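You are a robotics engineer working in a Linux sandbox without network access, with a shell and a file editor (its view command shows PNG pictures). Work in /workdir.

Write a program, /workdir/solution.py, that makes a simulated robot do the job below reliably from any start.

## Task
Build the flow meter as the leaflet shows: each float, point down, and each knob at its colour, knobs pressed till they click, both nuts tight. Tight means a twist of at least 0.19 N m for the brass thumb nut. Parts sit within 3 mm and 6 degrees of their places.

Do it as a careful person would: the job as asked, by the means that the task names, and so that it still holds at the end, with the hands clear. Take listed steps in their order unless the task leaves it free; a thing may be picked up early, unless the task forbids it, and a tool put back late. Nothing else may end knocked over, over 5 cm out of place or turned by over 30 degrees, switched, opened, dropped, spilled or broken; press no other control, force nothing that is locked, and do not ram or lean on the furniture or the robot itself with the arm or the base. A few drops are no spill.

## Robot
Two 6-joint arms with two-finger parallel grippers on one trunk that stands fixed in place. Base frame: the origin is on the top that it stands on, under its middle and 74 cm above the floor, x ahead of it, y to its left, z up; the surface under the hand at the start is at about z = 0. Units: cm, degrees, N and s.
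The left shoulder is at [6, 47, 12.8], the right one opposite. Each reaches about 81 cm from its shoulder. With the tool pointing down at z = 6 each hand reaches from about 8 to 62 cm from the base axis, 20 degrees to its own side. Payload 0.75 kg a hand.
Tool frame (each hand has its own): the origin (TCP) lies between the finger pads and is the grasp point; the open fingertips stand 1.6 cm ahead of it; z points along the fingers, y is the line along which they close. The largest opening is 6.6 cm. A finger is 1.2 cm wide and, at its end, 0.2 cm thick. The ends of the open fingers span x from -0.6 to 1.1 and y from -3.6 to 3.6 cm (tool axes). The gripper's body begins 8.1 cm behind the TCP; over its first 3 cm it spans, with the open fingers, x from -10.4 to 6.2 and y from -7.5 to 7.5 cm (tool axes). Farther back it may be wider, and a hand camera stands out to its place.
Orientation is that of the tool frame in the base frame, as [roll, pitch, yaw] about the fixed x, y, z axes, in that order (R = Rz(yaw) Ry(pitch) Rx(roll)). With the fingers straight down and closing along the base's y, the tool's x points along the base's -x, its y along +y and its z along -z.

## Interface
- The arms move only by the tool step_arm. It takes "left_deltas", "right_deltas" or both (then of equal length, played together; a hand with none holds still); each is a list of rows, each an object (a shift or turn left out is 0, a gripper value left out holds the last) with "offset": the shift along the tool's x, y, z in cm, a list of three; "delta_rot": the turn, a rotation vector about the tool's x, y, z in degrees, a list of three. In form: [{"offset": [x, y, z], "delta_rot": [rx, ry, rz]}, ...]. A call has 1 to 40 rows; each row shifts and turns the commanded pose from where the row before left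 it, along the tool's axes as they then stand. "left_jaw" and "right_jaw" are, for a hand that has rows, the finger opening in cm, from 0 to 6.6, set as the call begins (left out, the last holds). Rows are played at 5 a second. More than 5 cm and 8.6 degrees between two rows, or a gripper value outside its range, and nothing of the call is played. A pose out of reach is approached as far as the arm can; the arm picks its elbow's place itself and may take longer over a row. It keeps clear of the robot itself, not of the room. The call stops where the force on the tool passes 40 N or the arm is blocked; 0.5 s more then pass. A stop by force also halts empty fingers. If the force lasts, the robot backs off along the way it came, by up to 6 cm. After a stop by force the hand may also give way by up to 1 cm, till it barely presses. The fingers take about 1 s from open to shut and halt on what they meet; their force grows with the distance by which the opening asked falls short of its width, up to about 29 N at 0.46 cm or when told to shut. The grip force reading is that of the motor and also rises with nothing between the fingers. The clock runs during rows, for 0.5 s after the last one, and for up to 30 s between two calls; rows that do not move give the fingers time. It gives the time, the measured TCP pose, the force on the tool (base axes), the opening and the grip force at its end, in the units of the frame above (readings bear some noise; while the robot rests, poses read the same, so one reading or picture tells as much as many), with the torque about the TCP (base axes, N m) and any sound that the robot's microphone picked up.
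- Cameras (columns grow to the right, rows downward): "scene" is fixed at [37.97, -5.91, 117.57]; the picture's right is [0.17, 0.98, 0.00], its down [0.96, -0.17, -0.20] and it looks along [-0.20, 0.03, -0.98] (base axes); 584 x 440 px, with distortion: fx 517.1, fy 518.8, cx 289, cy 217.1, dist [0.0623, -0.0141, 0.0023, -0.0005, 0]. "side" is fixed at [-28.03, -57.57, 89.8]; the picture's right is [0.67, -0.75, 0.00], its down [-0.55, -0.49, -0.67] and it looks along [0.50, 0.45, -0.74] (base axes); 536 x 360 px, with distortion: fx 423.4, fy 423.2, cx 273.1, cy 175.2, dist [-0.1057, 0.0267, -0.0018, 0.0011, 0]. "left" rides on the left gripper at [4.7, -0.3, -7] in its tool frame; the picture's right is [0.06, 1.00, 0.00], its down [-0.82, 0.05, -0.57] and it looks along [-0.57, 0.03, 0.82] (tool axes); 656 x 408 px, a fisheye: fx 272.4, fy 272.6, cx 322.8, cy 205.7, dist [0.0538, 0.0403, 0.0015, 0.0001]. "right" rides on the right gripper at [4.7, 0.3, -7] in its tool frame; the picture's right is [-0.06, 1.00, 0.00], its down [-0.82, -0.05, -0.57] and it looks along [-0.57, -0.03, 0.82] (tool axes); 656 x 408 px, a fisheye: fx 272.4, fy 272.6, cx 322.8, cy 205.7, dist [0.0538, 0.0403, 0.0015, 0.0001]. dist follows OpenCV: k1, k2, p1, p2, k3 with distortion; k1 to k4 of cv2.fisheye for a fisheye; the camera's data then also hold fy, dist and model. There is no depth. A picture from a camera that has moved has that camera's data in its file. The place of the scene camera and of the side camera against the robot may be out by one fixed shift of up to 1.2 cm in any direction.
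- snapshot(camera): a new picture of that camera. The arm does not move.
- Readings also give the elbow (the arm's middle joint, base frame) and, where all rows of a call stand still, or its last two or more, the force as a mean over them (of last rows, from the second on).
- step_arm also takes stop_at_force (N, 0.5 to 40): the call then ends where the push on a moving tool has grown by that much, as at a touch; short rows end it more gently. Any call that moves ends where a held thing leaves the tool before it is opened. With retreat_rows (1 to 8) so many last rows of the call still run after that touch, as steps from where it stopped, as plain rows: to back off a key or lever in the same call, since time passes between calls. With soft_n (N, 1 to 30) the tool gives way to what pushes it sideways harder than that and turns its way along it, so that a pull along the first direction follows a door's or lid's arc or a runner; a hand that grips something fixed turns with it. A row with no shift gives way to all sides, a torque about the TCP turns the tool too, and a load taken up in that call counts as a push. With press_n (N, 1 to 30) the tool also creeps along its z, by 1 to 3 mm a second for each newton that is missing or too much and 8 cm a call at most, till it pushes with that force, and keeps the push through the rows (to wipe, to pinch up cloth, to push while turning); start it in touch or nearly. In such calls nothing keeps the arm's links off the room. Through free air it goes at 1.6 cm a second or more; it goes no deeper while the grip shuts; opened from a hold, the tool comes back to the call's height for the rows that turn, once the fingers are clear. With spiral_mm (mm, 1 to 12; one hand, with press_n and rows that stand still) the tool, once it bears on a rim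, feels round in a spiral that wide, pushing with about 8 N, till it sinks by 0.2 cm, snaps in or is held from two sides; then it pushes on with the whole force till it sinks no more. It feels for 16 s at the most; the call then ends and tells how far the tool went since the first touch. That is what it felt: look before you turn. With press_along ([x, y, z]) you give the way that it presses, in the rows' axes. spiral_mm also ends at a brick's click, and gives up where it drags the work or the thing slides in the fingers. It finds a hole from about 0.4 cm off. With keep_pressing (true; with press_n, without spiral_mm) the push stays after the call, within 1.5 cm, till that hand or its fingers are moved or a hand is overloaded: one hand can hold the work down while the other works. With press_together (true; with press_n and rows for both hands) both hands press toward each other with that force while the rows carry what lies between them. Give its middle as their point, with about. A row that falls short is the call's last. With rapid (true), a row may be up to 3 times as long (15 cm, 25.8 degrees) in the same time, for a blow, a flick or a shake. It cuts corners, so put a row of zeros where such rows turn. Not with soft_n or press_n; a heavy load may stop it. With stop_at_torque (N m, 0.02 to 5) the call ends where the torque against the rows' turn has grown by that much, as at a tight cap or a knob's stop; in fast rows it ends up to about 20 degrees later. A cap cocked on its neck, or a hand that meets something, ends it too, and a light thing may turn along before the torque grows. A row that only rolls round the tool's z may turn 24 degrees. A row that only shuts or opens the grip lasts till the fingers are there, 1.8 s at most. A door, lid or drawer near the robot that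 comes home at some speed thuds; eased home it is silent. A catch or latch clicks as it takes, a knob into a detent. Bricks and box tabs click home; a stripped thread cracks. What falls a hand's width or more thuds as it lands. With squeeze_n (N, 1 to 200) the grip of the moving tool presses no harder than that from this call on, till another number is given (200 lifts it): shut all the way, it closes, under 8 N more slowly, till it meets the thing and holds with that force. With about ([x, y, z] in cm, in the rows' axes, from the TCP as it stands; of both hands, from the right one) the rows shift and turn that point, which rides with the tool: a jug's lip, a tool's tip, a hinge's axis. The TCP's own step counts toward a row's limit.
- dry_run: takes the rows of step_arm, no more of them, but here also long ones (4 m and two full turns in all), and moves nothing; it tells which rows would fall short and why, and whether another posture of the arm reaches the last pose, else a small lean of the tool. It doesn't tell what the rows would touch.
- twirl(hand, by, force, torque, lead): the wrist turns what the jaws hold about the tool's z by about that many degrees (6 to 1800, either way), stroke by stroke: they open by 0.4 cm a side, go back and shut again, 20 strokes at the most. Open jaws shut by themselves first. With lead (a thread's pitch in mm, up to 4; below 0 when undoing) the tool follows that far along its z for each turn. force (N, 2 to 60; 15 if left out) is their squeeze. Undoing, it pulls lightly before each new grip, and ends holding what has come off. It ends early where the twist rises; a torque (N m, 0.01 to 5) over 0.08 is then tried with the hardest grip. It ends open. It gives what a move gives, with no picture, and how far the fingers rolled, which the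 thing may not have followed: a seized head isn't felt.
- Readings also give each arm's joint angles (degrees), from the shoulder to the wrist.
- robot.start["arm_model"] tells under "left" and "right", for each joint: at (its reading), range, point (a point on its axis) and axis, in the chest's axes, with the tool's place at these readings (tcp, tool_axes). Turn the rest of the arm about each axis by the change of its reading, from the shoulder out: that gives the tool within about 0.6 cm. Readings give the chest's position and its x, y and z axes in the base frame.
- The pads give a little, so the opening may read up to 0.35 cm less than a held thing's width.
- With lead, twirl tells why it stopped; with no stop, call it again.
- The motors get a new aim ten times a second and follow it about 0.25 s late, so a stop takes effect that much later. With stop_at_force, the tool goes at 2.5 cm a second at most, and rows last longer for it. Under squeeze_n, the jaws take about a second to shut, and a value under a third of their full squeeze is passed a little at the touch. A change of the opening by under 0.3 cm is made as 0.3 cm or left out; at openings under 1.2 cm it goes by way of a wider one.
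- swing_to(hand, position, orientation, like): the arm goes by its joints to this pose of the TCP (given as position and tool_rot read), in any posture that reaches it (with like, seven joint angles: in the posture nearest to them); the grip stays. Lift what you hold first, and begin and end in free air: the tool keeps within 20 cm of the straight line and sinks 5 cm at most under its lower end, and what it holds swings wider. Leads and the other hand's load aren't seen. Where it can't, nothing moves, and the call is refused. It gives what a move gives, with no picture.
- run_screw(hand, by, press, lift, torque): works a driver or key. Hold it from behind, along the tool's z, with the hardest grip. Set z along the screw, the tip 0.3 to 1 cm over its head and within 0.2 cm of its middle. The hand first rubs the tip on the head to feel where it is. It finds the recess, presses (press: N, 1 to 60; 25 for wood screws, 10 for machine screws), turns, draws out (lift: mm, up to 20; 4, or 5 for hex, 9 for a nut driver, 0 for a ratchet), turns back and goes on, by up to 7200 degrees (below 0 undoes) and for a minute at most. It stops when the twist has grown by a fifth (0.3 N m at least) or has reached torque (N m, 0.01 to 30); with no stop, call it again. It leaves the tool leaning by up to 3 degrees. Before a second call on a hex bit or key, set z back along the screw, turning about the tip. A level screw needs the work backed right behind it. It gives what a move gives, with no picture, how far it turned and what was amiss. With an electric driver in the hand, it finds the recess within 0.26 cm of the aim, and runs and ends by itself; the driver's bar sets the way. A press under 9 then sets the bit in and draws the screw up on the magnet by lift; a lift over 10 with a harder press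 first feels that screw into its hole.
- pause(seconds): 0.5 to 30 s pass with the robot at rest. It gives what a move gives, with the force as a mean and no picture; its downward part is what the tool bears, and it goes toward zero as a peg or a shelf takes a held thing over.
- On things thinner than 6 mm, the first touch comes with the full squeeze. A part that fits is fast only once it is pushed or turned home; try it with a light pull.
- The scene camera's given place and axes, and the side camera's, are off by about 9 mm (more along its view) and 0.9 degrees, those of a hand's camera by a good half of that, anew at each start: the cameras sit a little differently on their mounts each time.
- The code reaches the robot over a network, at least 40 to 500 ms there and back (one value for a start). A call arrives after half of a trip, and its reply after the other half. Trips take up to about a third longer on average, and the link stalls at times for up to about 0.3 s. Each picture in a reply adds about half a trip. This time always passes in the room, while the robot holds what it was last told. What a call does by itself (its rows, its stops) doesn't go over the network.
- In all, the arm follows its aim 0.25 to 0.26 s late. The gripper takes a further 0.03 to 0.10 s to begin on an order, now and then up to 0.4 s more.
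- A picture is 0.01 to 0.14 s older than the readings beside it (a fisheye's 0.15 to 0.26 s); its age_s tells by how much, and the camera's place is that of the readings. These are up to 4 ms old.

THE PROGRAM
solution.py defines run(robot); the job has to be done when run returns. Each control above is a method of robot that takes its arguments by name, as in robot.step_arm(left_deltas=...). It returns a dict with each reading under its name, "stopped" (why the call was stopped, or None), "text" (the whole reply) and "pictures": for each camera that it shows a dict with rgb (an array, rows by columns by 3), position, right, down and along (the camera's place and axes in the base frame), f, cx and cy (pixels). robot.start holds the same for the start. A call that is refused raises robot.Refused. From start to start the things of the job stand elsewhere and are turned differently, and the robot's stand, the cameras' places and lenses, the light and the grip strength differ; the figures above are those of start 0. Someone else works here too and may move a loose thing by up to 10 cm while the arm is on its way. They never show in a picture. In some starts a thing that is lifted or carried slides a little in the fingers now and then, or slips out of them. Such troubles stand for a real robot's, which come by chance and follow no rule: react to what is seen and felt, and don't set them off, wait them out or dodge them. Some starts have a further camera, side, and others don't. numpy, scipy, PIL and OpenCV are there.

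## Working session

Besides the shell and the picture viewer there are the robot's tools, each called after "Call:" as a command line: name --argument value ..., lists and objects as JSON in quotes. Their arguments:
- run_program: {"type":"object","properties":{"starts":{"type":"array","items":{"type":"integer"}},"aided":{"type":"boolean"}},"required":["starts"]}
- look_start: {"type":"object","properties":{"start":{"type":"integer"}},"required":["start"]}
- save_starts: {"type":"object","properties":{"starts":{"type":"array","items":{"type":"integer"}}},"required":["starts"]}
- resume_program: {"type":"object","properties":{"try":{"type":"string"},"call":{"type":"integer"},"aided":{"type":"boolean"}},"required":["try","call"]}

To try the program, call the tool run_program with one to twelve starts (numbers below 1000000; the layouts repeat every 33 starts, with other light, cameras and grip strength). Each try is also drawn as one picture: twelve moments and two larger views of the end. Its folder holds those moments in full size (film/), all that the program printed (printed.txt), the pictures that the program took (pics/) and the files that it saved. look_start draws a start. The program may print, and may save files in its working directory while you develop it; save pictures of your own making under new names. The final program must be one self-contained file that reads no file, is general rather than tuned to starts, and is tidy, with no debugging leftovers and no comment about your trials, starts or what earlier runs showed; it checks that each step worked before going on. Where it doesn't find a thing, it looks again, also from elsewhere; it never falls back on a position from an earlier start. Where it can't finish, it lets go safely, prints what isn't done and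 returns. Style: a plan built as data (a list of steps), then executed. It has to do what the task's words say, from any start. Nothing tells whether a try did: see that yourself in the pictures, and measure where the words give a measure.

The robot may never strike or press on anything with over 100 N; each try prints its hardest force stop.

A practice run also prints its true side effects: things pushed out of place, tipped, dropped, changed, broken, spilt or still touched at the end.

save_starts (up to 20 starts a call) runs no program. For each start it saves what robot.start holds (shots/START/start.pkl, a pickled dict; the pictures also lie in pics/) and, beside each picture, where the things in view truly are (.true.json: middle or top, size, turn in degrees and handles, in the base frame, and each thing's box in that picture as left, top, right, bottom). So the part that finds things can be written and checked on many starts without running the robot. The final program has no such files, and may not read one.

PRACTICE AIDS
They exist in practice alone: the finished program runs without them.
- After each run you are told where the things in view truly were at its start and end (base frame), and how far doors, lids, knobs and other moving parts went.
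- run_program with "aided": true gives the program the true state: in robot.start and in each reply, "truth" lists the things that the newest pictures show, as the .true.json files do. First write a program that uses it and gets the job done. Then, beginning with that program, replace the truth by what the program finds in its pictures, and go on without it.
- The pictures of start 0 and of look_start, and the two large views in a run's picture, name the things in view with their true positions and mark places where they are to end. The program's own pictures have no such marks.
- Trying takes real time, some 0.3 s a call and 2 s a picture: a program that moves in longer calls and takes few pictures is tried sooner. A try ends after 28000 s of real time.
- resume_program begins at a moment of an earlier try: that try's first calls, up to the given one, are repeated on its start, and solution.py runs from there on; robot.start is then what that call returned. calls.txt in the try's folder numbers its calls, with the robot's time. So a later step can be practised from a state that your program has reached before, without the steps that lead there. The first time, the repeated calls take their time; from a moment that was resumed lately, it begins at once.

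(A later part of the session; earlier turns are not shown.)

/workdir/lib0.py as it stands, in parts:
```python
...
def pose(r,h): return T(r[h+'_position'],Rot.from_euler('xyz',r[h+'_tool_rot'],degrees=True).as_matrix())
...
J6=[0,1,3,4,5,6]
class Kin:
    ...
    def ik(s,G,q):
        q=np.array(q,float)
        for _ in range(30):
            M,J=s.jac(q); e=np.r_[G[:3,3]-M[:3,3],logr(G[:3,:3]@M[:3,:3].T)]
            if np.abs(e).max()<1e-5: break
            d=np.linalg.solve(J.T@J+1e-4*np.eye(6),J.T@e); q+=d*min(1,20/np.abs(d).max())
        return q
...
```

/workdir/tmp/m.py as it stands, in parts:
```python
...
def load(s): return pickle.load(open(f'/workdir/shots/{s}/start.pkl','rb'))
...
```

Call:
run_program --starts '[0,1,2,3]'

```text
start 0: the program ran to its end; ended at 128 s after 53 calls; force stops 0; side effects: none; picture: runs/007_start0/film.png
truly, at the start (base frame, cm): flow tube middle [42.6, 31.1, 5.1], turned -87.0 degrees; red float middle [37.0, 25.4, 2.6], turned -87.0 degrees; outlet stopper middle [44.4, -9.7, 2.3], turned -124.0 degrees; flow tube middle [42.8, 25.6, 5.1], turned -87.0 degrees; yellow float middle [29.6, 16.3, 1.1], turned 28.0 degrees; outlet stopper middle [38.6, 0.1, 2.3], turned 101.0 degrees; flow tube middle [43.1, 20.1, 5.1], turned -87.0 degrees; blue float middle [28.8, 37.0, 1.1], turned -122.0 degrees; outlet stopper middle [23.2, -2.4, 2.3], turned 104.0 degrees; spacer sleeve middle [41.0, -19.9, 4.9], turned -109.0 degrees; spacer sleeve middle [35.4, -36.6, 4.9], turned -109.0 degrees; backing plate middle [41.8, -29.5, 5.3], turned -109.0 degrees; head bar middle [9.6, -15.2, 0.8], turned 134.0 degrees; red valve knob middle [10.0, 13.8, 0.9], turned 45.0 degrees; yellow valve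 knob middle [37.6, 42.5, 0.9], turned -62.0 degrees; blue valve knob middle [20.6, 31.7, 0.9], turned 165.0 degrees
truly, at the end (base frame, cm): flow tube middle [42.6, 31.1, 5.1], turned -87.0 degrees; red float middle [37.0, 25.4, 2.6], turned -87.0 degrees; outlet stopper middle [44.4, -9.7, 2.3], turned -124.0 degrees; flow tube middle [42.8, 25.6, 5.1], turned -87.0 degrees; yellow float middle [29.6, 16.3, 1.1], turned 28.0 degrees; outlet stopper middle [38.6, 0.1, 2.3], turned 101.0 degrees; flow tube middle [43.1, 20.1, 5.1], turned -87.0 degrees; blue float middle [28.8, 37.0, 1.1], turned -122.0 degrees; outlet stopper middle [23.2, -2.4, 2.3], turned 104.0 degrees; spacer sleeve middle [41.0, -19.9, 4.9], turned -109.0 degrees; spacer sleeve middle [35.4, -36.6, 4.9], turned -109.0 degrees; backing plate middle [41.8, -29.5, 5.3], turned -109.0 degrees; head bar middle [9.6, -15.2, 0.8], turned 134.0 degrees; red valve knob middle [10.0, 13.8, 0.9], turned 45.0 degrees; yellow valve knob middle [37.6, 42.5, 0.9], turned -62.0 degrees; blue valve knob middle [20.6, 31.7, 0.9], turned 165.0 degrees

start 1: the program ran to its end; ended at 134 s after 53 calls; force stops 0; side effects: none; picture: runs/007_start1/film.png
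truly, at the start (base frame, cm): flow tube middle [40.1, 39.2, 5.1], turned -93.0 degrees; red float middle [34.0, 34.0, 2.6], turned -93.0 degrees; outlet stopper middle [43.3, -12.6, 2.3], turned 5.0 degrees; flow tube middle [39.8, 33.7, 5.1], turned -93.0 degrees; yellow float middle [32.9, 22.6, 1.1], turned 107.0 degrees; outlet stopper middle [19.1, -33.0, 2.3], turned -70.0 degrees; flow tube middle [39.6, 28.2, 5.1], turned -93.0 degrees; blue float middle [31.4, 38.2, 1.1], turned -73.0 degrees; outlet stopper middle [16.4, -12.3, 2.3], turned -49.0 degrees; spacer sleeve middle [33.0, -12.3, 4.9], turned -84.0 degrees; spacer sleeve middle [34.7, -29.8, 4.9], turned -84.0 degrees; backing plate middle [37.7, -20.7, 5.3], turned -84.0 degrees; head bar middle [23.3, -10.6, 0.8], turned -86.0 degrees; red valve knob middle [12.6, 12.5, 0.9], turned -51.0 degrees; yellow valve knob middle [24.4, 49.7, 0.9], turned 32.0 degrees; blue valve knob middle [21.2, 32.3, 0.9], turned -152.0 degrees
truly, at the end (base frame, cm): flow tube middle [40.1, 39.2, 5.1], turned -93.0 degrees; red float middle [34.0, 34.0, 2.6], turned -93.0 degrees; outlet stopper middle [43.3, -12.6, 2.3], turned 5.0 degrees; flow tube middle [39.8, 33.7, 5.1], turned -93.0 degrees; yellow float middle [32.9, 22.6, 1.1], turned 107.0 degrees; outlet stopper middle [19.1, -33.0, 2.3], turned -70.0 degrees; flow tube middle [39.6, 28.2, 5.1], turned -93.0 degrees; blue float middle [31.4, 38.2, 1.1], turned -73.0 degrees; outlet stopper middle [16.4, -12.3, 2.3], turned -49.0 degrees; spacer sleeve middle [33.0, -12.3, 4.9], turned -84.0 degrees; spacer sleeve middle [34.7, -29.8, 4.9], turned -84.0 degrees; backing plate middle [37.7, -20.7, 5.3], turned -84.0 degrees; head bar middle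 [23.3, -10.6, 0.8], turned -86.0 degrees; red valve knob middle [12.6, 12.5, 0.9], turned -51.0 degrees; yellow valve knob middle [24.4, 49.7, 0.9], turned 32.0 degrees; blue valve knob middle [21.2, 32.3, 0.9], turned -152.0 degrees

start 2: the program ran to its end; ended at 131 s after 53 calls; force stops 0; side effects: none; picture: runs/007_start2/film.png
truly, at the start (base frame, cm): flow tube middle [41.4, 39.6, 5.1], turned -103.0 degrees; red float middle [24.2, 38.6, 1.1], turned -45.0 degrees; outlet stopper middle [41.6, -3.5, 2.3], turned -11.0 degrees; flow tube middle [40.2, 34.2, 5.1], turned -103.0 degrees; yellow float middle [39.0, 25.4, 1.1], turned 108.0 degrees; outlet stopper middle [16.9, -23.5, 2.3], turned 6.0 degrees; flow tube middle [39.0, 28.8, 5.1], turned -103.0 degrees; blue float middle [36.3, 48.2, 1.1], turned 25.0 degrees; outlet stopper middle [34.7, -31.6, 2.3], turned -28.0 degrees; spacer sleeve middle [36.4, -7.6, 4.9], turned -81.0 degrees; spacer sleeve middle [39.3, -25.0, 4.9], turned -81.0 degrees; backing plate middle [41.6, -15.7, 5.3], turned -81.0 degrees; head bar middle [11.2, 2.3, 0.8], turned -109.0 degrees; red valve knob middle [6.0, 22.0, 0.9], turned 32.0 degrees; yellow valve knob middle [30.6, 48.5, 0.9], turned -86.0 degrees; blue valve knob middle [15.3, 34.7, 0.9], turned 114.0 degrees
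truly, at the end (base frame, cm): flow tube middle [41.4, 39.6, 5.1], turned -103.0 degrees; red float middle [24.2, 38.6, 1.1], turned -45.0 degrees; outlet stopper middle [41.6, -3.5, 2.3], turned -11.0 degrees; flow tube middle [40.2, 34.2, 5.1], turned -103.0 degrees; yellow float middle [39.0, 25.4, 1.1], turned 108.0 degrees; outlet stopper middle [16.9, -23.5, 2.3], turned 6.0 degrees; flow tube middle [39.0, 28.8, 5.1], turned -103.0 degrees; blue float middle [36.3, 48.2, 1.1], turned 25.0 degrees; outlet stopper middle [34.7, -31.6, 2.3], turned -28.0 degrees; spacer sleeve middle [36.4, -7.6, 4.9], turned -81.0 degrees; spacer sleeve middle [39.3, -25.0, 4.9], turned -81.0 degrees; backing plate middle [41.6, -15.7, 5.3], turned -81.0 degrees; head bar middle [11.2, 2.3, 0.8], turned -109.0 degrees; red valve knob middle [6.0, 22.0, 0.9], turned 32.0 degrees; yellow valve knob middle [30.6, 48.5, 0.9], turned -86.0 degrees; blue valve knob middle [15.3, 34.7, 0.9], turned 114.0 degrees

start 3: the program ran to its end; ended at 122 s after 53 calls; force stops 0; side effects: none; picture: runs/007_start3/film.png
truly, at the start (base frame, cm): flow tube middle [40.8, 34.9, 5.1], turned -76.0 degrees; red float middle [26.4, 25.4, 1.1], turned -14.0 degrees; outlet stopper middle [18.6, -40.6, 1.1], turned 156.0 degrees; flow tube middle [42.2, 29.6, 5.1], turned -76.0 degrees; yellow float middle [30.6, 16.2, 1.1], turned -141.0 degrees; outlet stopper middle [32.0, -51.0, 2.3], turned -32.0 degrees; flow tube middle [43.6, 24.3, 5.1], turned -76.0 degrees; blue float middle [26.3, 33.8, 1.1], turned -157.0 degrees; outlet stopper middle [19.7, -11.1, 2.3], turned 77.0 degrees; spacer sleeve middle [36.9, -18.8, 4.9], turned -101.0 degrees; spacer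 sleeve middle [33.4, -36.0, 4.9], turned -101.0 degrees; backing plate middle [38.9, -28.2, 5.3], turned -101.0 degrees; head bar middle [7.6, -22.6, 0.8], turned -58.0 degrees; red valve knob middle [15.3, 4.9, 0.9], turned 4.0 degrees; yellow valve knob middle [1.7, 20.6, 0.9], turned -93.0 degrees; blue valve knob middle [24.2, 14.4, 0.9], turned 134.0 degrees
truly, at the end (base frame, cm): flow tube middle [40.8, 34.9, 5.1], turned -76.0 degrees; red float middle [26.4, 25.4, 1.1], turned -14.0 degrees; outlet stopper middle [18.6, -40.6, 1.1], turned 156.0 degrees; flow tube middle [42.2, 29.6, 5.1], turned -76.0 degrees; yellow float middle [30.6, 16.2, 1.1], turned -141.0 degrees; outlet stopper middle [32.0, -51.0, 2.3], turned -32.0 degrees; flow tube middle [43.6, 24.3, 5.1], turned -76.0 degrees; blue float middle [26.3, 33.8, 1.1], turned -157.0 degrees; outlet stopper middle [19.7, -11.1, 2.3], turned 77.0 degrees; spacer sleeve middle [36.9, -18.8, 4.9], turned -101.0 degrees; spacer sleeve middle [33.4, -36.0, 4.9], turned -101.0 degrees; backing plate middle [38.9, -28.2, 5.3], turned -101.0 degrees; head bar middle [7.6, -22.6, 0.8], turned -58.0 degrees; red valve knob middle [15.3, 4.9, 0.9], turned 4.0 degrees; yellow valve knob middle [1.7, 20.6, 0.9], turned -93.0 degrees; blue valve knob middle [24.2, 14.4, 0.9], turned 134.0 degrees
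```

```bash
cd /workdir; ls -ld --time-style=full-iso runs/*/solution.py runs/*/log.pkl | cut -c40-; cat > tmp/d3.py <<'E'
import sys,glob; sys.path.insert(0,'/workdir')
from lib1 import *
np.set_printoptions(precision=2,suppress=True,linewidth=200,floatmode='fixed',sign=' ')
for f in sorted(glob.glob('runs/0*/log.pkl'))[-4:]:
    am,cp,out=pickle.load(open(f,'rb')); print(f)
    for (tag,h),L in out.items():
        if tag=='pre': continue
        K=Kin({'arm_model':am,'chest position':cp},h)
        e=np.array([pose(r,h)[:3,3]-G[:3,3] for G,r in L]); eq=np.array([K.ik(G,np.array(r[h+'_joint angles'])[J6])-np.array(r[h+'_joint angles'])[J6] for G,r in L])
        print(f'{tag:7}{h:6}',e.mean(0),e.std(0),eq.mean(0),eq.std(0))
        if tag=='desc' and 'start0' in f: print(e.T)
E
python3 tmp/d3.py
```

```text
12-24 19:44:22.414851302 +0000 runs/004_start0/solution.py
12-24 19:50:44.410631507 +0000 runs/005_start0/log.pkl
12-24 19:47:44.057874494 +0000 runs/005_start0/solution.py
12-24 20:04:36.910594120 +0000 runs/006_start0/log.pkl
12-24 20:00:06.147714857 +0000 runs/006_start0/solution.py
12-24 20:08:08.575882771 +0000 runs/007_start0/log.pkl
12-24 20:06:32.975843248 +0000 runs/007_start0/solution.py
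12-24 20:08:16.607247989 +0000 runs/007_start1/log.pkl
12-24 20:06:36.599789458 +0000 runs/007_start1/solution.py
12-24 20:08:18.990584147 +0000 runs/007_start2/log.pkl
12-24 20:06:37.771614604 +0000 runs/007_start2/solution.py
12-24 20:08:10.880689456 +0000 runs/007_start3/log.pkl
12-24 20:06:36.515219592 +0000 runs/007_start3/solution.py
runs/007_start0/log.pkl
up2_n2 left   [ 0.11 -0.10 -0.21] [ 0.07  0.03  0.19] [ 0.09 -0.57  0.47  0.04 -0.16  0.19] [ 0.07  0.26  0.21  0.00  0.11  0.10]
up2_n2 right  [ 0.04  0.11  0.42] [ 0.05  0.11  0.05] [ 0.05  0.37  0.44 -0.17 -0.18  0.27] [ 0.13  0.11  0.16  0.03  0.09  0.15]
j_n2   left   [ 0.26 -0.02 -0.52] [ 0.06  0.07  0.05] [ 0.23 -0.67  0.06  0.09  0.12  0.27] [ 0.10  0.13  0.27  0.10  0.19  0.06]
j_n2   right  [ 0.16  0.03  0.48] [ 0.04  0.09  0.03] [ 0.08  0.42  0.40  0.15 -0.10  0.07] [ 0.16  0.20  0.21  0.11  0.18  0.24]
j_n8   left   [ 0.21 -0.06 -0.51] [ 0.04  0.04  0.05] [ 0.12 -0.83  0.32  0.19 -0.15  0.19] [ 0.06  0.08  0.12  0.05  0.19  0.12]
j_n8   right  [ 0.12 -0.04  0.34] [ 0.06  0.07  0.04] [ 0.19  0.47  0.08  0.15  0.16  0.09] [ 0.05  0.10  0.07  0.18  0.12  0.12]
j_ease left   [ 0.22 -0.02 -0.56] [ 0.03  0.03  0.05] [ 0.13 -0.79  0.20  0.29 -0.10  0.25] [ 0.05  0.06  0.14  0.08  0.14  0.05]
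j_ease right  [ 0.05 -0.06  0.31] [ 0.06  0.04  0.05] [ 0.11  0.59 -0.04  0.08  0.14 -0.06] [ 0.11  0.10  0.08  0.13  0.10  0.25]
dith   left   [-0.13  0.15 -0.37] [ 0.01  0.03  0.06] [-0.12 -0.04 -0.62  0.12  0.08 -0.15] [ 0.08  0.09  0.09  0.12  0.09  0.09]
dith   right  [-0.10 -0.04 -0.13] [ 0.04  0.05  0.03] [-0.08  0.06 -0.25 -0.01  0.04 -0.27] [ 0.07  0.06  0.06  0.08  0.11  0.12]
dith2  left   [-0.13  0.06 -0.29] [ 0.06  0.10  0.06] [-0.16 -0.01 -0.47  0.12  0.16 -0.15] [ 0.06  0.17  0.27  0.11  0.20  0.15]
dith2  right  [-0.13 -0.05 -0.16] [ 0.07  0.05  0.07] [-0.17  0.05 -0.33  0.04  0.04 -0.26] [ 0.10  0.23  0.12  0.14  0.19  0.19]
desc   left   [ 0.07 -0.01 -0.45] [ 0.04  0.03  0.06] [-0.04 -0.63  0.14  0.29 -0.20  0.12] [ 0.05  0.07  0.15  0.05  0.10  0.05]
[[ 0.12  0.15  0.12  0.11  0.09  0.09  0.07  0.05  0.03  0.05  0.05  0.06  0.01  0.02]
 [-0.03 -0.01 -0.03  0.01  0.02  0.00 -0.03 -0.04  0.02 -0.03 -0.04 -0.05  0.02  0.02]
 [-0.41 -0.46 -0.43 -0.46 -0.48 -0.53 -0.37 -0.40 -0.51 -0.39 -0.37 -0.40 -0.56 -0.48]]
desc   right  [-0.03  0.10  0.37] [ 0.04  0.03  0.05] [-0.06  0.40  0.28 -0.09 -0.12 -0.00] [ 0.00  0.11  0.11  0.06  0.10  0.10]
[[ 0.07  0.00 -0.01  0.01 -0.01 -0.01 -0.03 -0.06 -0.09 -0.04 -0.05 -0.09 -0.09 -0.05]
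 [ 0.15  0.09  0.07  0.13  0.14  0.14  0.12  0.08  0.05  0.14  0.11  0.09  0.08  0.08]
 [ 0.36  0.30  0.35  0.45  0.31  0.43  0.40  0.35  0.38  0.36  0.35  0.30  0.43  0.42]]
runs/007_start1/log.pkl
up2_n2 left   [ 0.02 -0.14  0.32] [ 0.09  0.03  0.07] [-0.23 -0.27  1.04  0.44 -0.67 -0.08] [ 0.10  0.10  0.12  0.00  0.06  0.10]
up2_n2 right  [-0.04  0.08  0.39] [ 0.11  0.11  0.06] [ 0.23  0.60  0.23 -0.61  0.12  0.52] [ 0.26  0.05  0.11  0.02  0.13  0.13]
j_n2   left   [ 0.34 -0.12 -0.69] [ 0.05  0.04  0.04] [ 0.19 -1.30  0.67  0.32 -0.33  0.41] [ 0.06  0.14  0.21  0.07  0.16  0.16]
j_n2   right  [ 0.02 -0.04  0.39] [ 0.05  0.12  0.11] [ 0.20  0.71  0.03 -0.14  0.15  0.13] [ 0.14  0.21  0.28  0.10  0.19  0.18]
j_n8   left   [ 0.32 -0.09 -0.72] [ 0.05  0.04  0.06] [ 0.09 -1.28  0.60  0.57 -0.37  0.39] [ 0.07  0.11  0.18  0.09  0.18  0.05]
j_n8   right  [ 0.06 -0.08  0.38] [ 0.05  0.03  0.06] [ 0.25  0.65  0.05 -0.13  0.10  0.11] [ 0.02  0.05  0.10  0.07  0.07  0.14]
j_ease left   [ 0.28 -0.10 -0.75] [ 0.04  0.03  0.04] [ 0.04 -1.24  0.49  0.57 -0.29  0.13] [ 0.06  0.04  0.08  0.05  0.05  0.09]
j_ease right  [-0.10 -0.09  0.30] [ 0.02  0.08  0.09] [ 0.07  0.82 -0.26 -0.15  0.22 -0.15] [ 0.09  0.11  0.12  0.08  0.12  0.09]
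dith   left   [-0.03  0.02 -0.45] [ 0.06  0.07  0.09] [-0.13 -0.48 -0.16  0.25 -0.11  0.00] [ 0.07  0.10  0.16  0.09  0.09  0.08]
dith   right  [-0.31 -0.07 -0.13] [ 0.06  0.09  0.03] [-0.22  0.45 -0.63 -0.27  0.23 -0.39] [ 0.12  0.11  0.08  0.08  0.19  0.10]
dith2  left   [-0.12  0.06 -0.35] [ 0.05  0.04  0.06] [-0.25 -0.26 -0.23  0.34 -0.20 -0.07] [ 0.08  0.06  0.17  0.12  0.10  0.08]
dith2  right  [-0.31  0.01 -0.09] [ 0.06  0.07  0.08] [-0.26  0.42 -0.52 -0.31  0.22 -0.29] [ 0.15  0.14  0.20  0.10  0.10  0.19]
desc   left   [ 0.17 -0.06 -0.62] [ 0.04  0.03  0.06] [-0.10 -0.93  0.22  0.64 -0.21  0.16] [ 0.05  0.07  0.13  0.00  0.09  0.05]
desc   right  [-0.11 -0.00  0.41] [ 0.03  0.02  0.03] [ 0.10  0.89 -0.11 -0.43  0.23 -0.08] [ 0.06  0.05  0.07  0.04  0.08  0.08]
runs/007_start2/log.pkl
up2_n2 left   [ 0.13 -0.07  0.18] [ 0.06  0.02  0.09] [ 0.08 -0.21  0.78  0.08 -0.44  0.23] [ 0.06  0.09  0.05  0.05  0.07  0.06]
up2_n2 right  [-0.02  0.02  0.41] [ 0.07  0.07  0.04] [ 0.16  0.80  0.02 -0.41  0.20  0.44] [ 0.16  0.07  0.05  0.02  0.07  0.06]
j_n2   left   [ 0.32 -0.10 -0.70] [ 0.03  0.04  0.02] [ 0.16 -1.14  0.50  0.41 -0.16  0.33] [ 0.06  0.01  0.08  0.12  0.10  0.11]
j_n2   right  [ 0.08 -0.06  0.42] [ 0.07  0.06  0.05] [ 0.36  0.76  0.04 -0.29  0.26  0.34] [ 0.12  0.12  0.14  0.14  0.10  0.26]
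j_n8   left   [ 0.30 -0.11 -0.68] [ 0.04  0.01  0.04] [ 0.06 -1.27  0.72  0.48 -0.41  0.28] [ 0.06  0.14  0.20  0.11  0.19  0.12]
j_n8   right  [ 0.04 -0.08  0.41] [ 0.05  0.03  0.04] [ 0.19  0.79  0.01 -0.09  0.13  0.03] [ 0.09  0.08  0.11  0.14  0.09  0.13]
j_ease left   [ 0.29 -0.06 -0.70] [ 0.03  0.03  0.04] [ 0.09 -1.18  0.60  0.48 -0.38  0.16] [ 0.04  0.10  0.13  0.05  0.11  0.15]
j_ease right  [-0.06 -0.03  0.36] [ 0.04  0.03  0.04] [-0.01  0.84 -0.17 -0.05  0.21 -0.25] [ 0.07  0.07  0.06  0.12  0.06  0.15]
dith   left   [-0.03  0.07 -0.48] [ 0.05  0.05  0.07] [-0.13 -0.34 -0.30  0.31 -0.01 -0.07] [ 0.07  0.08  0.12  0.05  0.12  0.09]
dith   right  [-0.24 -0.13 -0.10] [ 0.04  0.05  0.04] [-0.06  0.48 -0.55 -0.22  0.06 -0.33] [ 0.05  0.06  0.08  0.07  0.15  0.12]
dith2  left   [-0.10  0.10 -0.34] [ 0.06  0.06  0.09] [-0.16 -0.22 -0.22  0.26 -0.18 -0.21] [ 0.06  0.12  0.13  0.09  0.19  0.06]
dith2  right  [-0.25 -0.06 -0.12] [ 0.06  0.03  0.08] [-0.05  0.41 -0.54 -0.37  0.23 -0.22] [ 0.09  0.07  0.12  0.07  0.07  0.16]
desc   left   [ 0.05 -0.12 -0.62] [ 0.02  0.03  0.05] [-0.17 -1.10  0.60  0.41 -0.54 -0.12] [ 0.00  0.05  0.11  0.05  0.04  0.00]
desc   right  [-0.10  0.05  0.45] [ 0.03  0.02  0.04] [-0.09  0.78  0.10 -0.25 -0.01 -0.05] [ 0.00  0.08  0.10  0.11  0.11  0.09]
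runs/007_start3/log.pkl
up2_n2 left   [ 0.25 -0.06 -0.32] [ 0.07  0.04  0.17] [ 0.29 -0.57  0.30 -0.12 -0.09  0.06] [ 0.07  0.28  0.09  0.05  0.04  0.08]
up2_n2 right  [ 0.02  0.02  0.43] [ 0.09  0.07  0.03] [ 0.02  0.50  0.31 -0.22 -0.15  0.25] [ 0.21  0.04  0.08  0.03  0.06  0.09]
j_n2   left   [ 0.36 -0.07 -0.52] [ 0.04  0.05  0.02] [ 0.27 -0.87  0.37  0.20 -0.06  0.33] [ 0.05  0.11  0.17  0.05  0.11  0.11]
j_n2   right  [ 0.18 -0.09  0.43] [ 0.05  0.04  0.05] [ 0.15  0.53  0.21  0.20  0.01 -0.08] [ 0.14  0.09  0.05  0.12  0.08  0.28]
j_n8   left   [ 0.34 -0.06 -0.53] [ 0.02  0.03  0.03] [ 0.19 -0.89  0.42  0.30 -0.16  0.17] [ 0.07  0.17  0.26  0.18  0.26  0.13]
j_n8   right  [ 0.10 -0.11  0.39] [ 0.06  0.05  0.10] [ 0.18  0.62  0.03  0.08  0.02 -0.01] [ 0.10  0.18  0.13  0.10  0.09  0.10]
j_ease left   [ 0.29 -0.04 -0.58] [ 0.03  0.02  0.03] [ 0.18 -0.72  0.07  0.29  0.11  0.08] [ 0.09  0.14  0.25  0.10  0.25  0.18]
j_ease right  [ 0.03 -0.13  0.32] [ 0.03  0.03  0.07] [ 0.06  0.76 -0.21  0.14  0.22 -0.29] [ 0.09  0.11  0.07  0.10  0.11  0.19]
dith   left   [-0.01  0.05 -0.32] [ 0.04  0.04  0.03] [-0.03 -0.05 -0.53  0.12  0.31 -0.09] [ 0.03  0.03  0.09  0.04  0.07  0.08]
dith   right  [-0.22 -0.20 -0.15] [ 0.04  0.07  0.02] [-0.19  0.37 -0.62  0.07 -0.02 -0.50] [ 0.09  0.07  0.08  0.09  0.18  0.16]
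dith2  left   [-0.10  0.03 -0.29] [ 0.05  0.07  0.07] [-0.17 -0.05 -0.46  0.19  0.14 -0.16] [ 0.04  0.12  0.24  0.05  0.15  0.13]
dith2  right  [-0.22 -0.10 -0.07] [ 0.04  0.04  0.05] [-0.28  0.36 -0.50  0.05  0.00 -0.59] [ 0.05  0.03  0.09  0.07  0.13  0.07]
desc   left   [ 0.14 -0.03 -0.48] [ 0.02  0.02  0.06] [ 0.12 -0.38 -0.28  0.04  0.29 -0.01] [ 0.00  0.04  0.12  0.00  0.07  0.04]
desc   right  [-0.06  0.02  0.43] [ 0.03  0.04  0.03] [-0.00  0.79  0.02 -0.32  0.15  0.16] [ 0.05  0.06  0.08  0.09  0.07  0.25]
```

```bash
cd /workdir; ls -la; echo ------; cat lib0.py; echo ------; cat lib1.py
```

```text
total 48
drwxr-xr-x  8 agent agent 4096 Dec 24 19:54 .
drwxr-xr-x 22 root  root  4096 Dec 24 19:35 ..
drwxr-xr-x  2 agent agent 4096 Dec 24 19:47 __pycache__
-rw-r--r--  1 agent agent 4064 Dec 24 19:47 lib0.py
-rw-r--r--  1 agent agent 2203 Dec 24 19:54 lib1.py
drwxr-xr-x  2 agent agent 4096 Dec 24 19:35 pics
drwxr-xr-x 10 agent agent 4096 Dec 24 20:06 runs
drwxr-xr-x 35 agent agent 4096 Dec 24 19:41 shots
-rw-r--r--  1 agent agent 1997 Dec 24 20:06 solution.py
drwxr-xr-x  3 agent agent 4096 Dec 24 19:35 start0
drwxr-xr-x  2 agent agent 4096 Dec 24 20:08 tmp
------
import numpy as np, pickle, cv2
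from scipy.spatial.transform import Rotation as Rot
DOWN=np.diag([-1.,1,-1])
def rv(v): return Rot.from_rotvec(np.radians(v)).as_matrix()
def logr(R): return np.degrees(Rot.from_matrix(R).as_rotvec())
def T(p,R=np.eye(3)):
    M=np.eye(4); M[:3,:3]=R; M[:3,3]=p; return M
def inv(M): return T(-M[:3,:3].T@M[:3,3],M[:3,:3].T)
def pose(r,h): return T(r[h+'_position'],Rot.from_euler('xyz',r[h+'_tool_rot'],degrees=True).as_matrix())
def tool(p,yaw=0,pitch=0,roll=0): return T(p,rv([0,0,yaw])@DOWN@rv([0,pitch,0])@rv([roll,0,0]))
def camT(pic):
    R=np.array([pic['right'],pic['down'],pic['along']]).T
    u,s,v=np.linalg.svd(R); return T(pic['position'],u@v)
def proj(pic,P):
    P=np.asarray(P,float); x,y,z=P[...,0],P[...,1],P[...,2]; k=pic['dist']
    if pic['model']=='fisheye':
        r=np.hypot(x,y)+1e-12; t=np.arctan2(r,z); t2=t*t
        s=t*(1+t2*(k[0]+t2*(k[1]+t2*(k[2]+t2*k[3]))))/r; a,b=x*s,y*s
    else:
        x,y=x/z,y/z; r2=x*x+y*y; s=1+r2*(k[0]+r2*(k[1]+r2*k[4]))
        a=x*s+2*k[2]*x*y+k[3]*(r2+2*x*x); b=y*s+k[2]*(r2+2*y*y)+2*k[3]*x*y
    return np.stack([pic['f']*a+pic['cx'],pic['fy']*b+pic['cy']],-1)
def rays(pic,uv):
    uv=np.asarray(uv,float); a=(uv[...,0]-pic['cx'])/pic['f']; b=(uv[...,1]-pic['cy'])/pic['fy']; k=pic['dist']
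    if pic['model']=='fisheye':
        d=np.hypot(a,b)+1e-12; t=d.copy()
        for _ in range(8):
            t2=t*t; t=t-(t*(1+t2*(k[0]+t2*(k[1]+t2*(k[2]+t2*k[3]))))-d)/(1+t2*(3*k[0]+t2*(5*k[1]+t2*(7*k[2]+t2*9*k[3]))))
        return np.stack([a/d*np.sin(t),b/d*np.sin(t),np.cos(t)],-1)
    q=cv2.undistortPoints(np.stack([a,b],-1).reshape(-1,1,2),np.eye(3),np.array(k)).reshape(uv.shape)
    v=np.concatenate([q,np.ones(q.shape[:-1]+(1,))],-1); return v/np.linalg.norm(v,axis=-1,keepdims=True)
def ap(M,P): return np.asarray(P,float)@M[:3,:3].T+M[:3,3]
J6=[0,1,3,4,5,6]
class Kin:
    def __init__(s,start,h):
        m=start['arm_model'][h]; c=np.array(start['chest position'])
        s.q0=np.array(m['at'])[J6]; s.pt=np.array(m['point'])[J6]+c; s.ax=np.array(m['axis'])[J6]; s.ax/=np.linalg.norm(s.ax,axis=1)[:,None]
        s.rng=np.array(m['range'])[J6]
        u,_,v=np.linalg.svd(np.array(m['tool_axes']).T); s.T0=T(np.array(m['tcp'])+c,u@v)
    def fk(s,q,full=False):
        M=np.eye(4); P=[];A=[]
        for i in range(6):
            P.append(ap(M,s.pt[i])); A.append(M[:3,:3]@s.ax[i])
            R=rv(s.ax[i]*(q[i]-s.q0[i])); M=M@T(s.pt[i]-R@s.pt[i],R)
        M=M@s.T0
        return (M,np.array(P),np.array(A)) if full else M
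    def jac(s,q):
        M,P,A=s.fk(q,True); return M,np.vstack([np.radians(np.cross(A,M[:3,3]-P)).T,A.T])
    def ik(s,G,q):
        q=np.array(q,float)
        for _ in range(30):
            M,J=s.jac(q); e=np.r_[G[:3,3]-M[:3,3],logr(G[:3,:3]@M[:3,:3].T)]
            if np.abs(e).max()<1e-5: break
            d=np.linalg.solve(J.T@J+1e-4*np.eye(6),J.T@e); q+=d*min(1,20/np.abs(d).max())
        return q
class Rig:
    def __init__(s,robot):
        s.robot=robot; s.r=robot.start; s.cmd={h:pose(s.r,h) for h in('left','right')}; s.log=[]
    def rows(s,h,G,step=4.,ang=8.):
        C=s.cmd[h]; w=logr(C[:3,:3].T@G[:3,:3]); d=G[:3,3]-C[:3,3]
        n=int(max(1,np.ceil(np.linalg.norm(d)/step),np.ceil(np.linalg.norm(w)/ang)))
        return [{'offset':((C[:3,:3]@rv(w*i/n)).T@d/n).tolist(),'delta_rot':(w/n).tolist()} for i in range(n)]
    def go(s,h,G,step=4.,wait=2,**kw):
        rows=s.rows(h,G,step)+[{'offset':[0,0,0]}]*wait
        for i in range(0,len(rows),40):
            s.r=s.robot.step_arm(**{h+'_deltas':rows[i:i+40]},**kw)
            if s.r['stopped']: print('stopped',s.r['stopped'])
        s.cmd[h]=G.copy()
        s.log.append(('move',h,G.copy(),{k:v for k,v in s.r.items() if k not in('truth','pictures')}))
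        return s.r
    def snap(s,c):
        r=s.robot.snapshot(camera=c); p=r['pictures'][c]
        s.log.append(('pic',c,p,{k:v for k,v in s.r.items() if k not in('truth','pictures')},r.get('truth'))); return p
    def save(s): pickle.dump((s.robot.start,s.log),open('log.pkl','wb'))
------
from lib0 import *
from scipy import ndimage as ni
from scipy.optimize import least_squares
LUM=np.array([.3,.4,.3])
CH={'red':np.array([1,-.7,-.3]),'yellow':np.array([.5,.5,-1]),'blue':np.array([-.8,-.2,1])}
def circle(c,r,w,n=24,a0=0,a1=360):
    a=np.radians(a0+(np.arange(n)+.5)*(a1-a0)/n); o=np.stack([np.cos(a),np.sin(a),0*a],-1)
    return np.hstack([np.array(c)+r*o,np.cross([0,0,1],o),o,np.tile(w,(n,1))])
def line(a,b,o,w,n):
    a,b=np.array(a,float),np.array(b,float); t=(np.arange(n)+.5)[:,None]/n
    return np.hstack([a+(b-a)*t,np.tile(np.r_[(b-a)/np.linalg.norm(b-a),o,w],(n,1))])
def measure(p,M,E,reach,img=None):
    """E rows: point, tangent, outward, colour weights (inside minus outside > 0)"""
    if img is None: img=p['rgb'].astype(np.float32)
    P=ap(M,E[:,:3]); uv=proj(p,P); t=proj(p,P+0.01*E[:,3:6]@M[:3,:3].T)-uv; t/=np.linalg.norm(t,axis=1)[:,None]+1e-12
    n=np.stack([-t[:,1],t[:,0]],-1); o=proj(p,P+0.01*E[:,6:9]@M[:3,:3].T)-uv; n*=np.sign((n*o).sum(1))[:,None]
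    s=np.arange(-reach-2,reach+2.01,0.25)
    g=(uv[:,None,None]+s[None,:,None,None]*n[:,None,None]+np.array([-1,0,1])[None,None,:,None]*t[:,None,None]).astype(np.float32).reshape(len(E),-1,2)
    c=cv2.remap(img,g[...,0],g[...,1],cv2.INTER_CUBIC,borderMode=cv2.BORDER_REPLICATE).reshape(len(E),len(s),3,3).mean(2)
    d=-ni.gaussian_filter1d((c*E[:,None,9:12]).sum(-1),2.6,axis=1,order=1,mode='nearest')*4
    pk=(d[:,1:-1]>d[:,:-2])&(d[:,1:-1]>=d[:,2:])&(np.abs(s[1:-1])<=reach)
    sc=np.where(pk,d[:,1:-1]*np.exp(-0.5*(s[1:-1]/reach)**2),-1); i=sc.argmax(1)+1; k=np.arange(len(E))
    a,b,cc=d[k,i-1],d[k,i],d[k,i+1]; off=s[i]+0.25*0.5*(a-cc)/np.minimum(a-2*b+cc,-1e-9)
    H,W=img.shape[:2]; ok=(sc.max(1)>0)&(uv[:,0]>3)&(uv[:,0]<W-4)&(uv[:,1]>3)&(uv[:,1]<H-4)&(P[:,2]>0)
    return uv+n*np.where(ok,off,0)[:,None],n,np.where(ok,b,0)
def dT(x): return T(x[:3],rv(x[3:6]))
def draw(p,M,E,sc=2,pts=None,w=None):
    im=cv2.resize(p['rgb'][:,:,::-1],None,fx=sc,fy=sc,interpolation=cv2.INTER_CUBIC)
    for i,u in enumerate(proj(p,ap(M,E[:,:3]))):
        cv2.circle(im,tuple(np.round(((u+.5)*sc-.5)*8).astype(int)),8,(255,0,255) if w is None or w[i]>0.3 else (0,255,255),-1,cv2.LINE_AA,3)
    return im
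```

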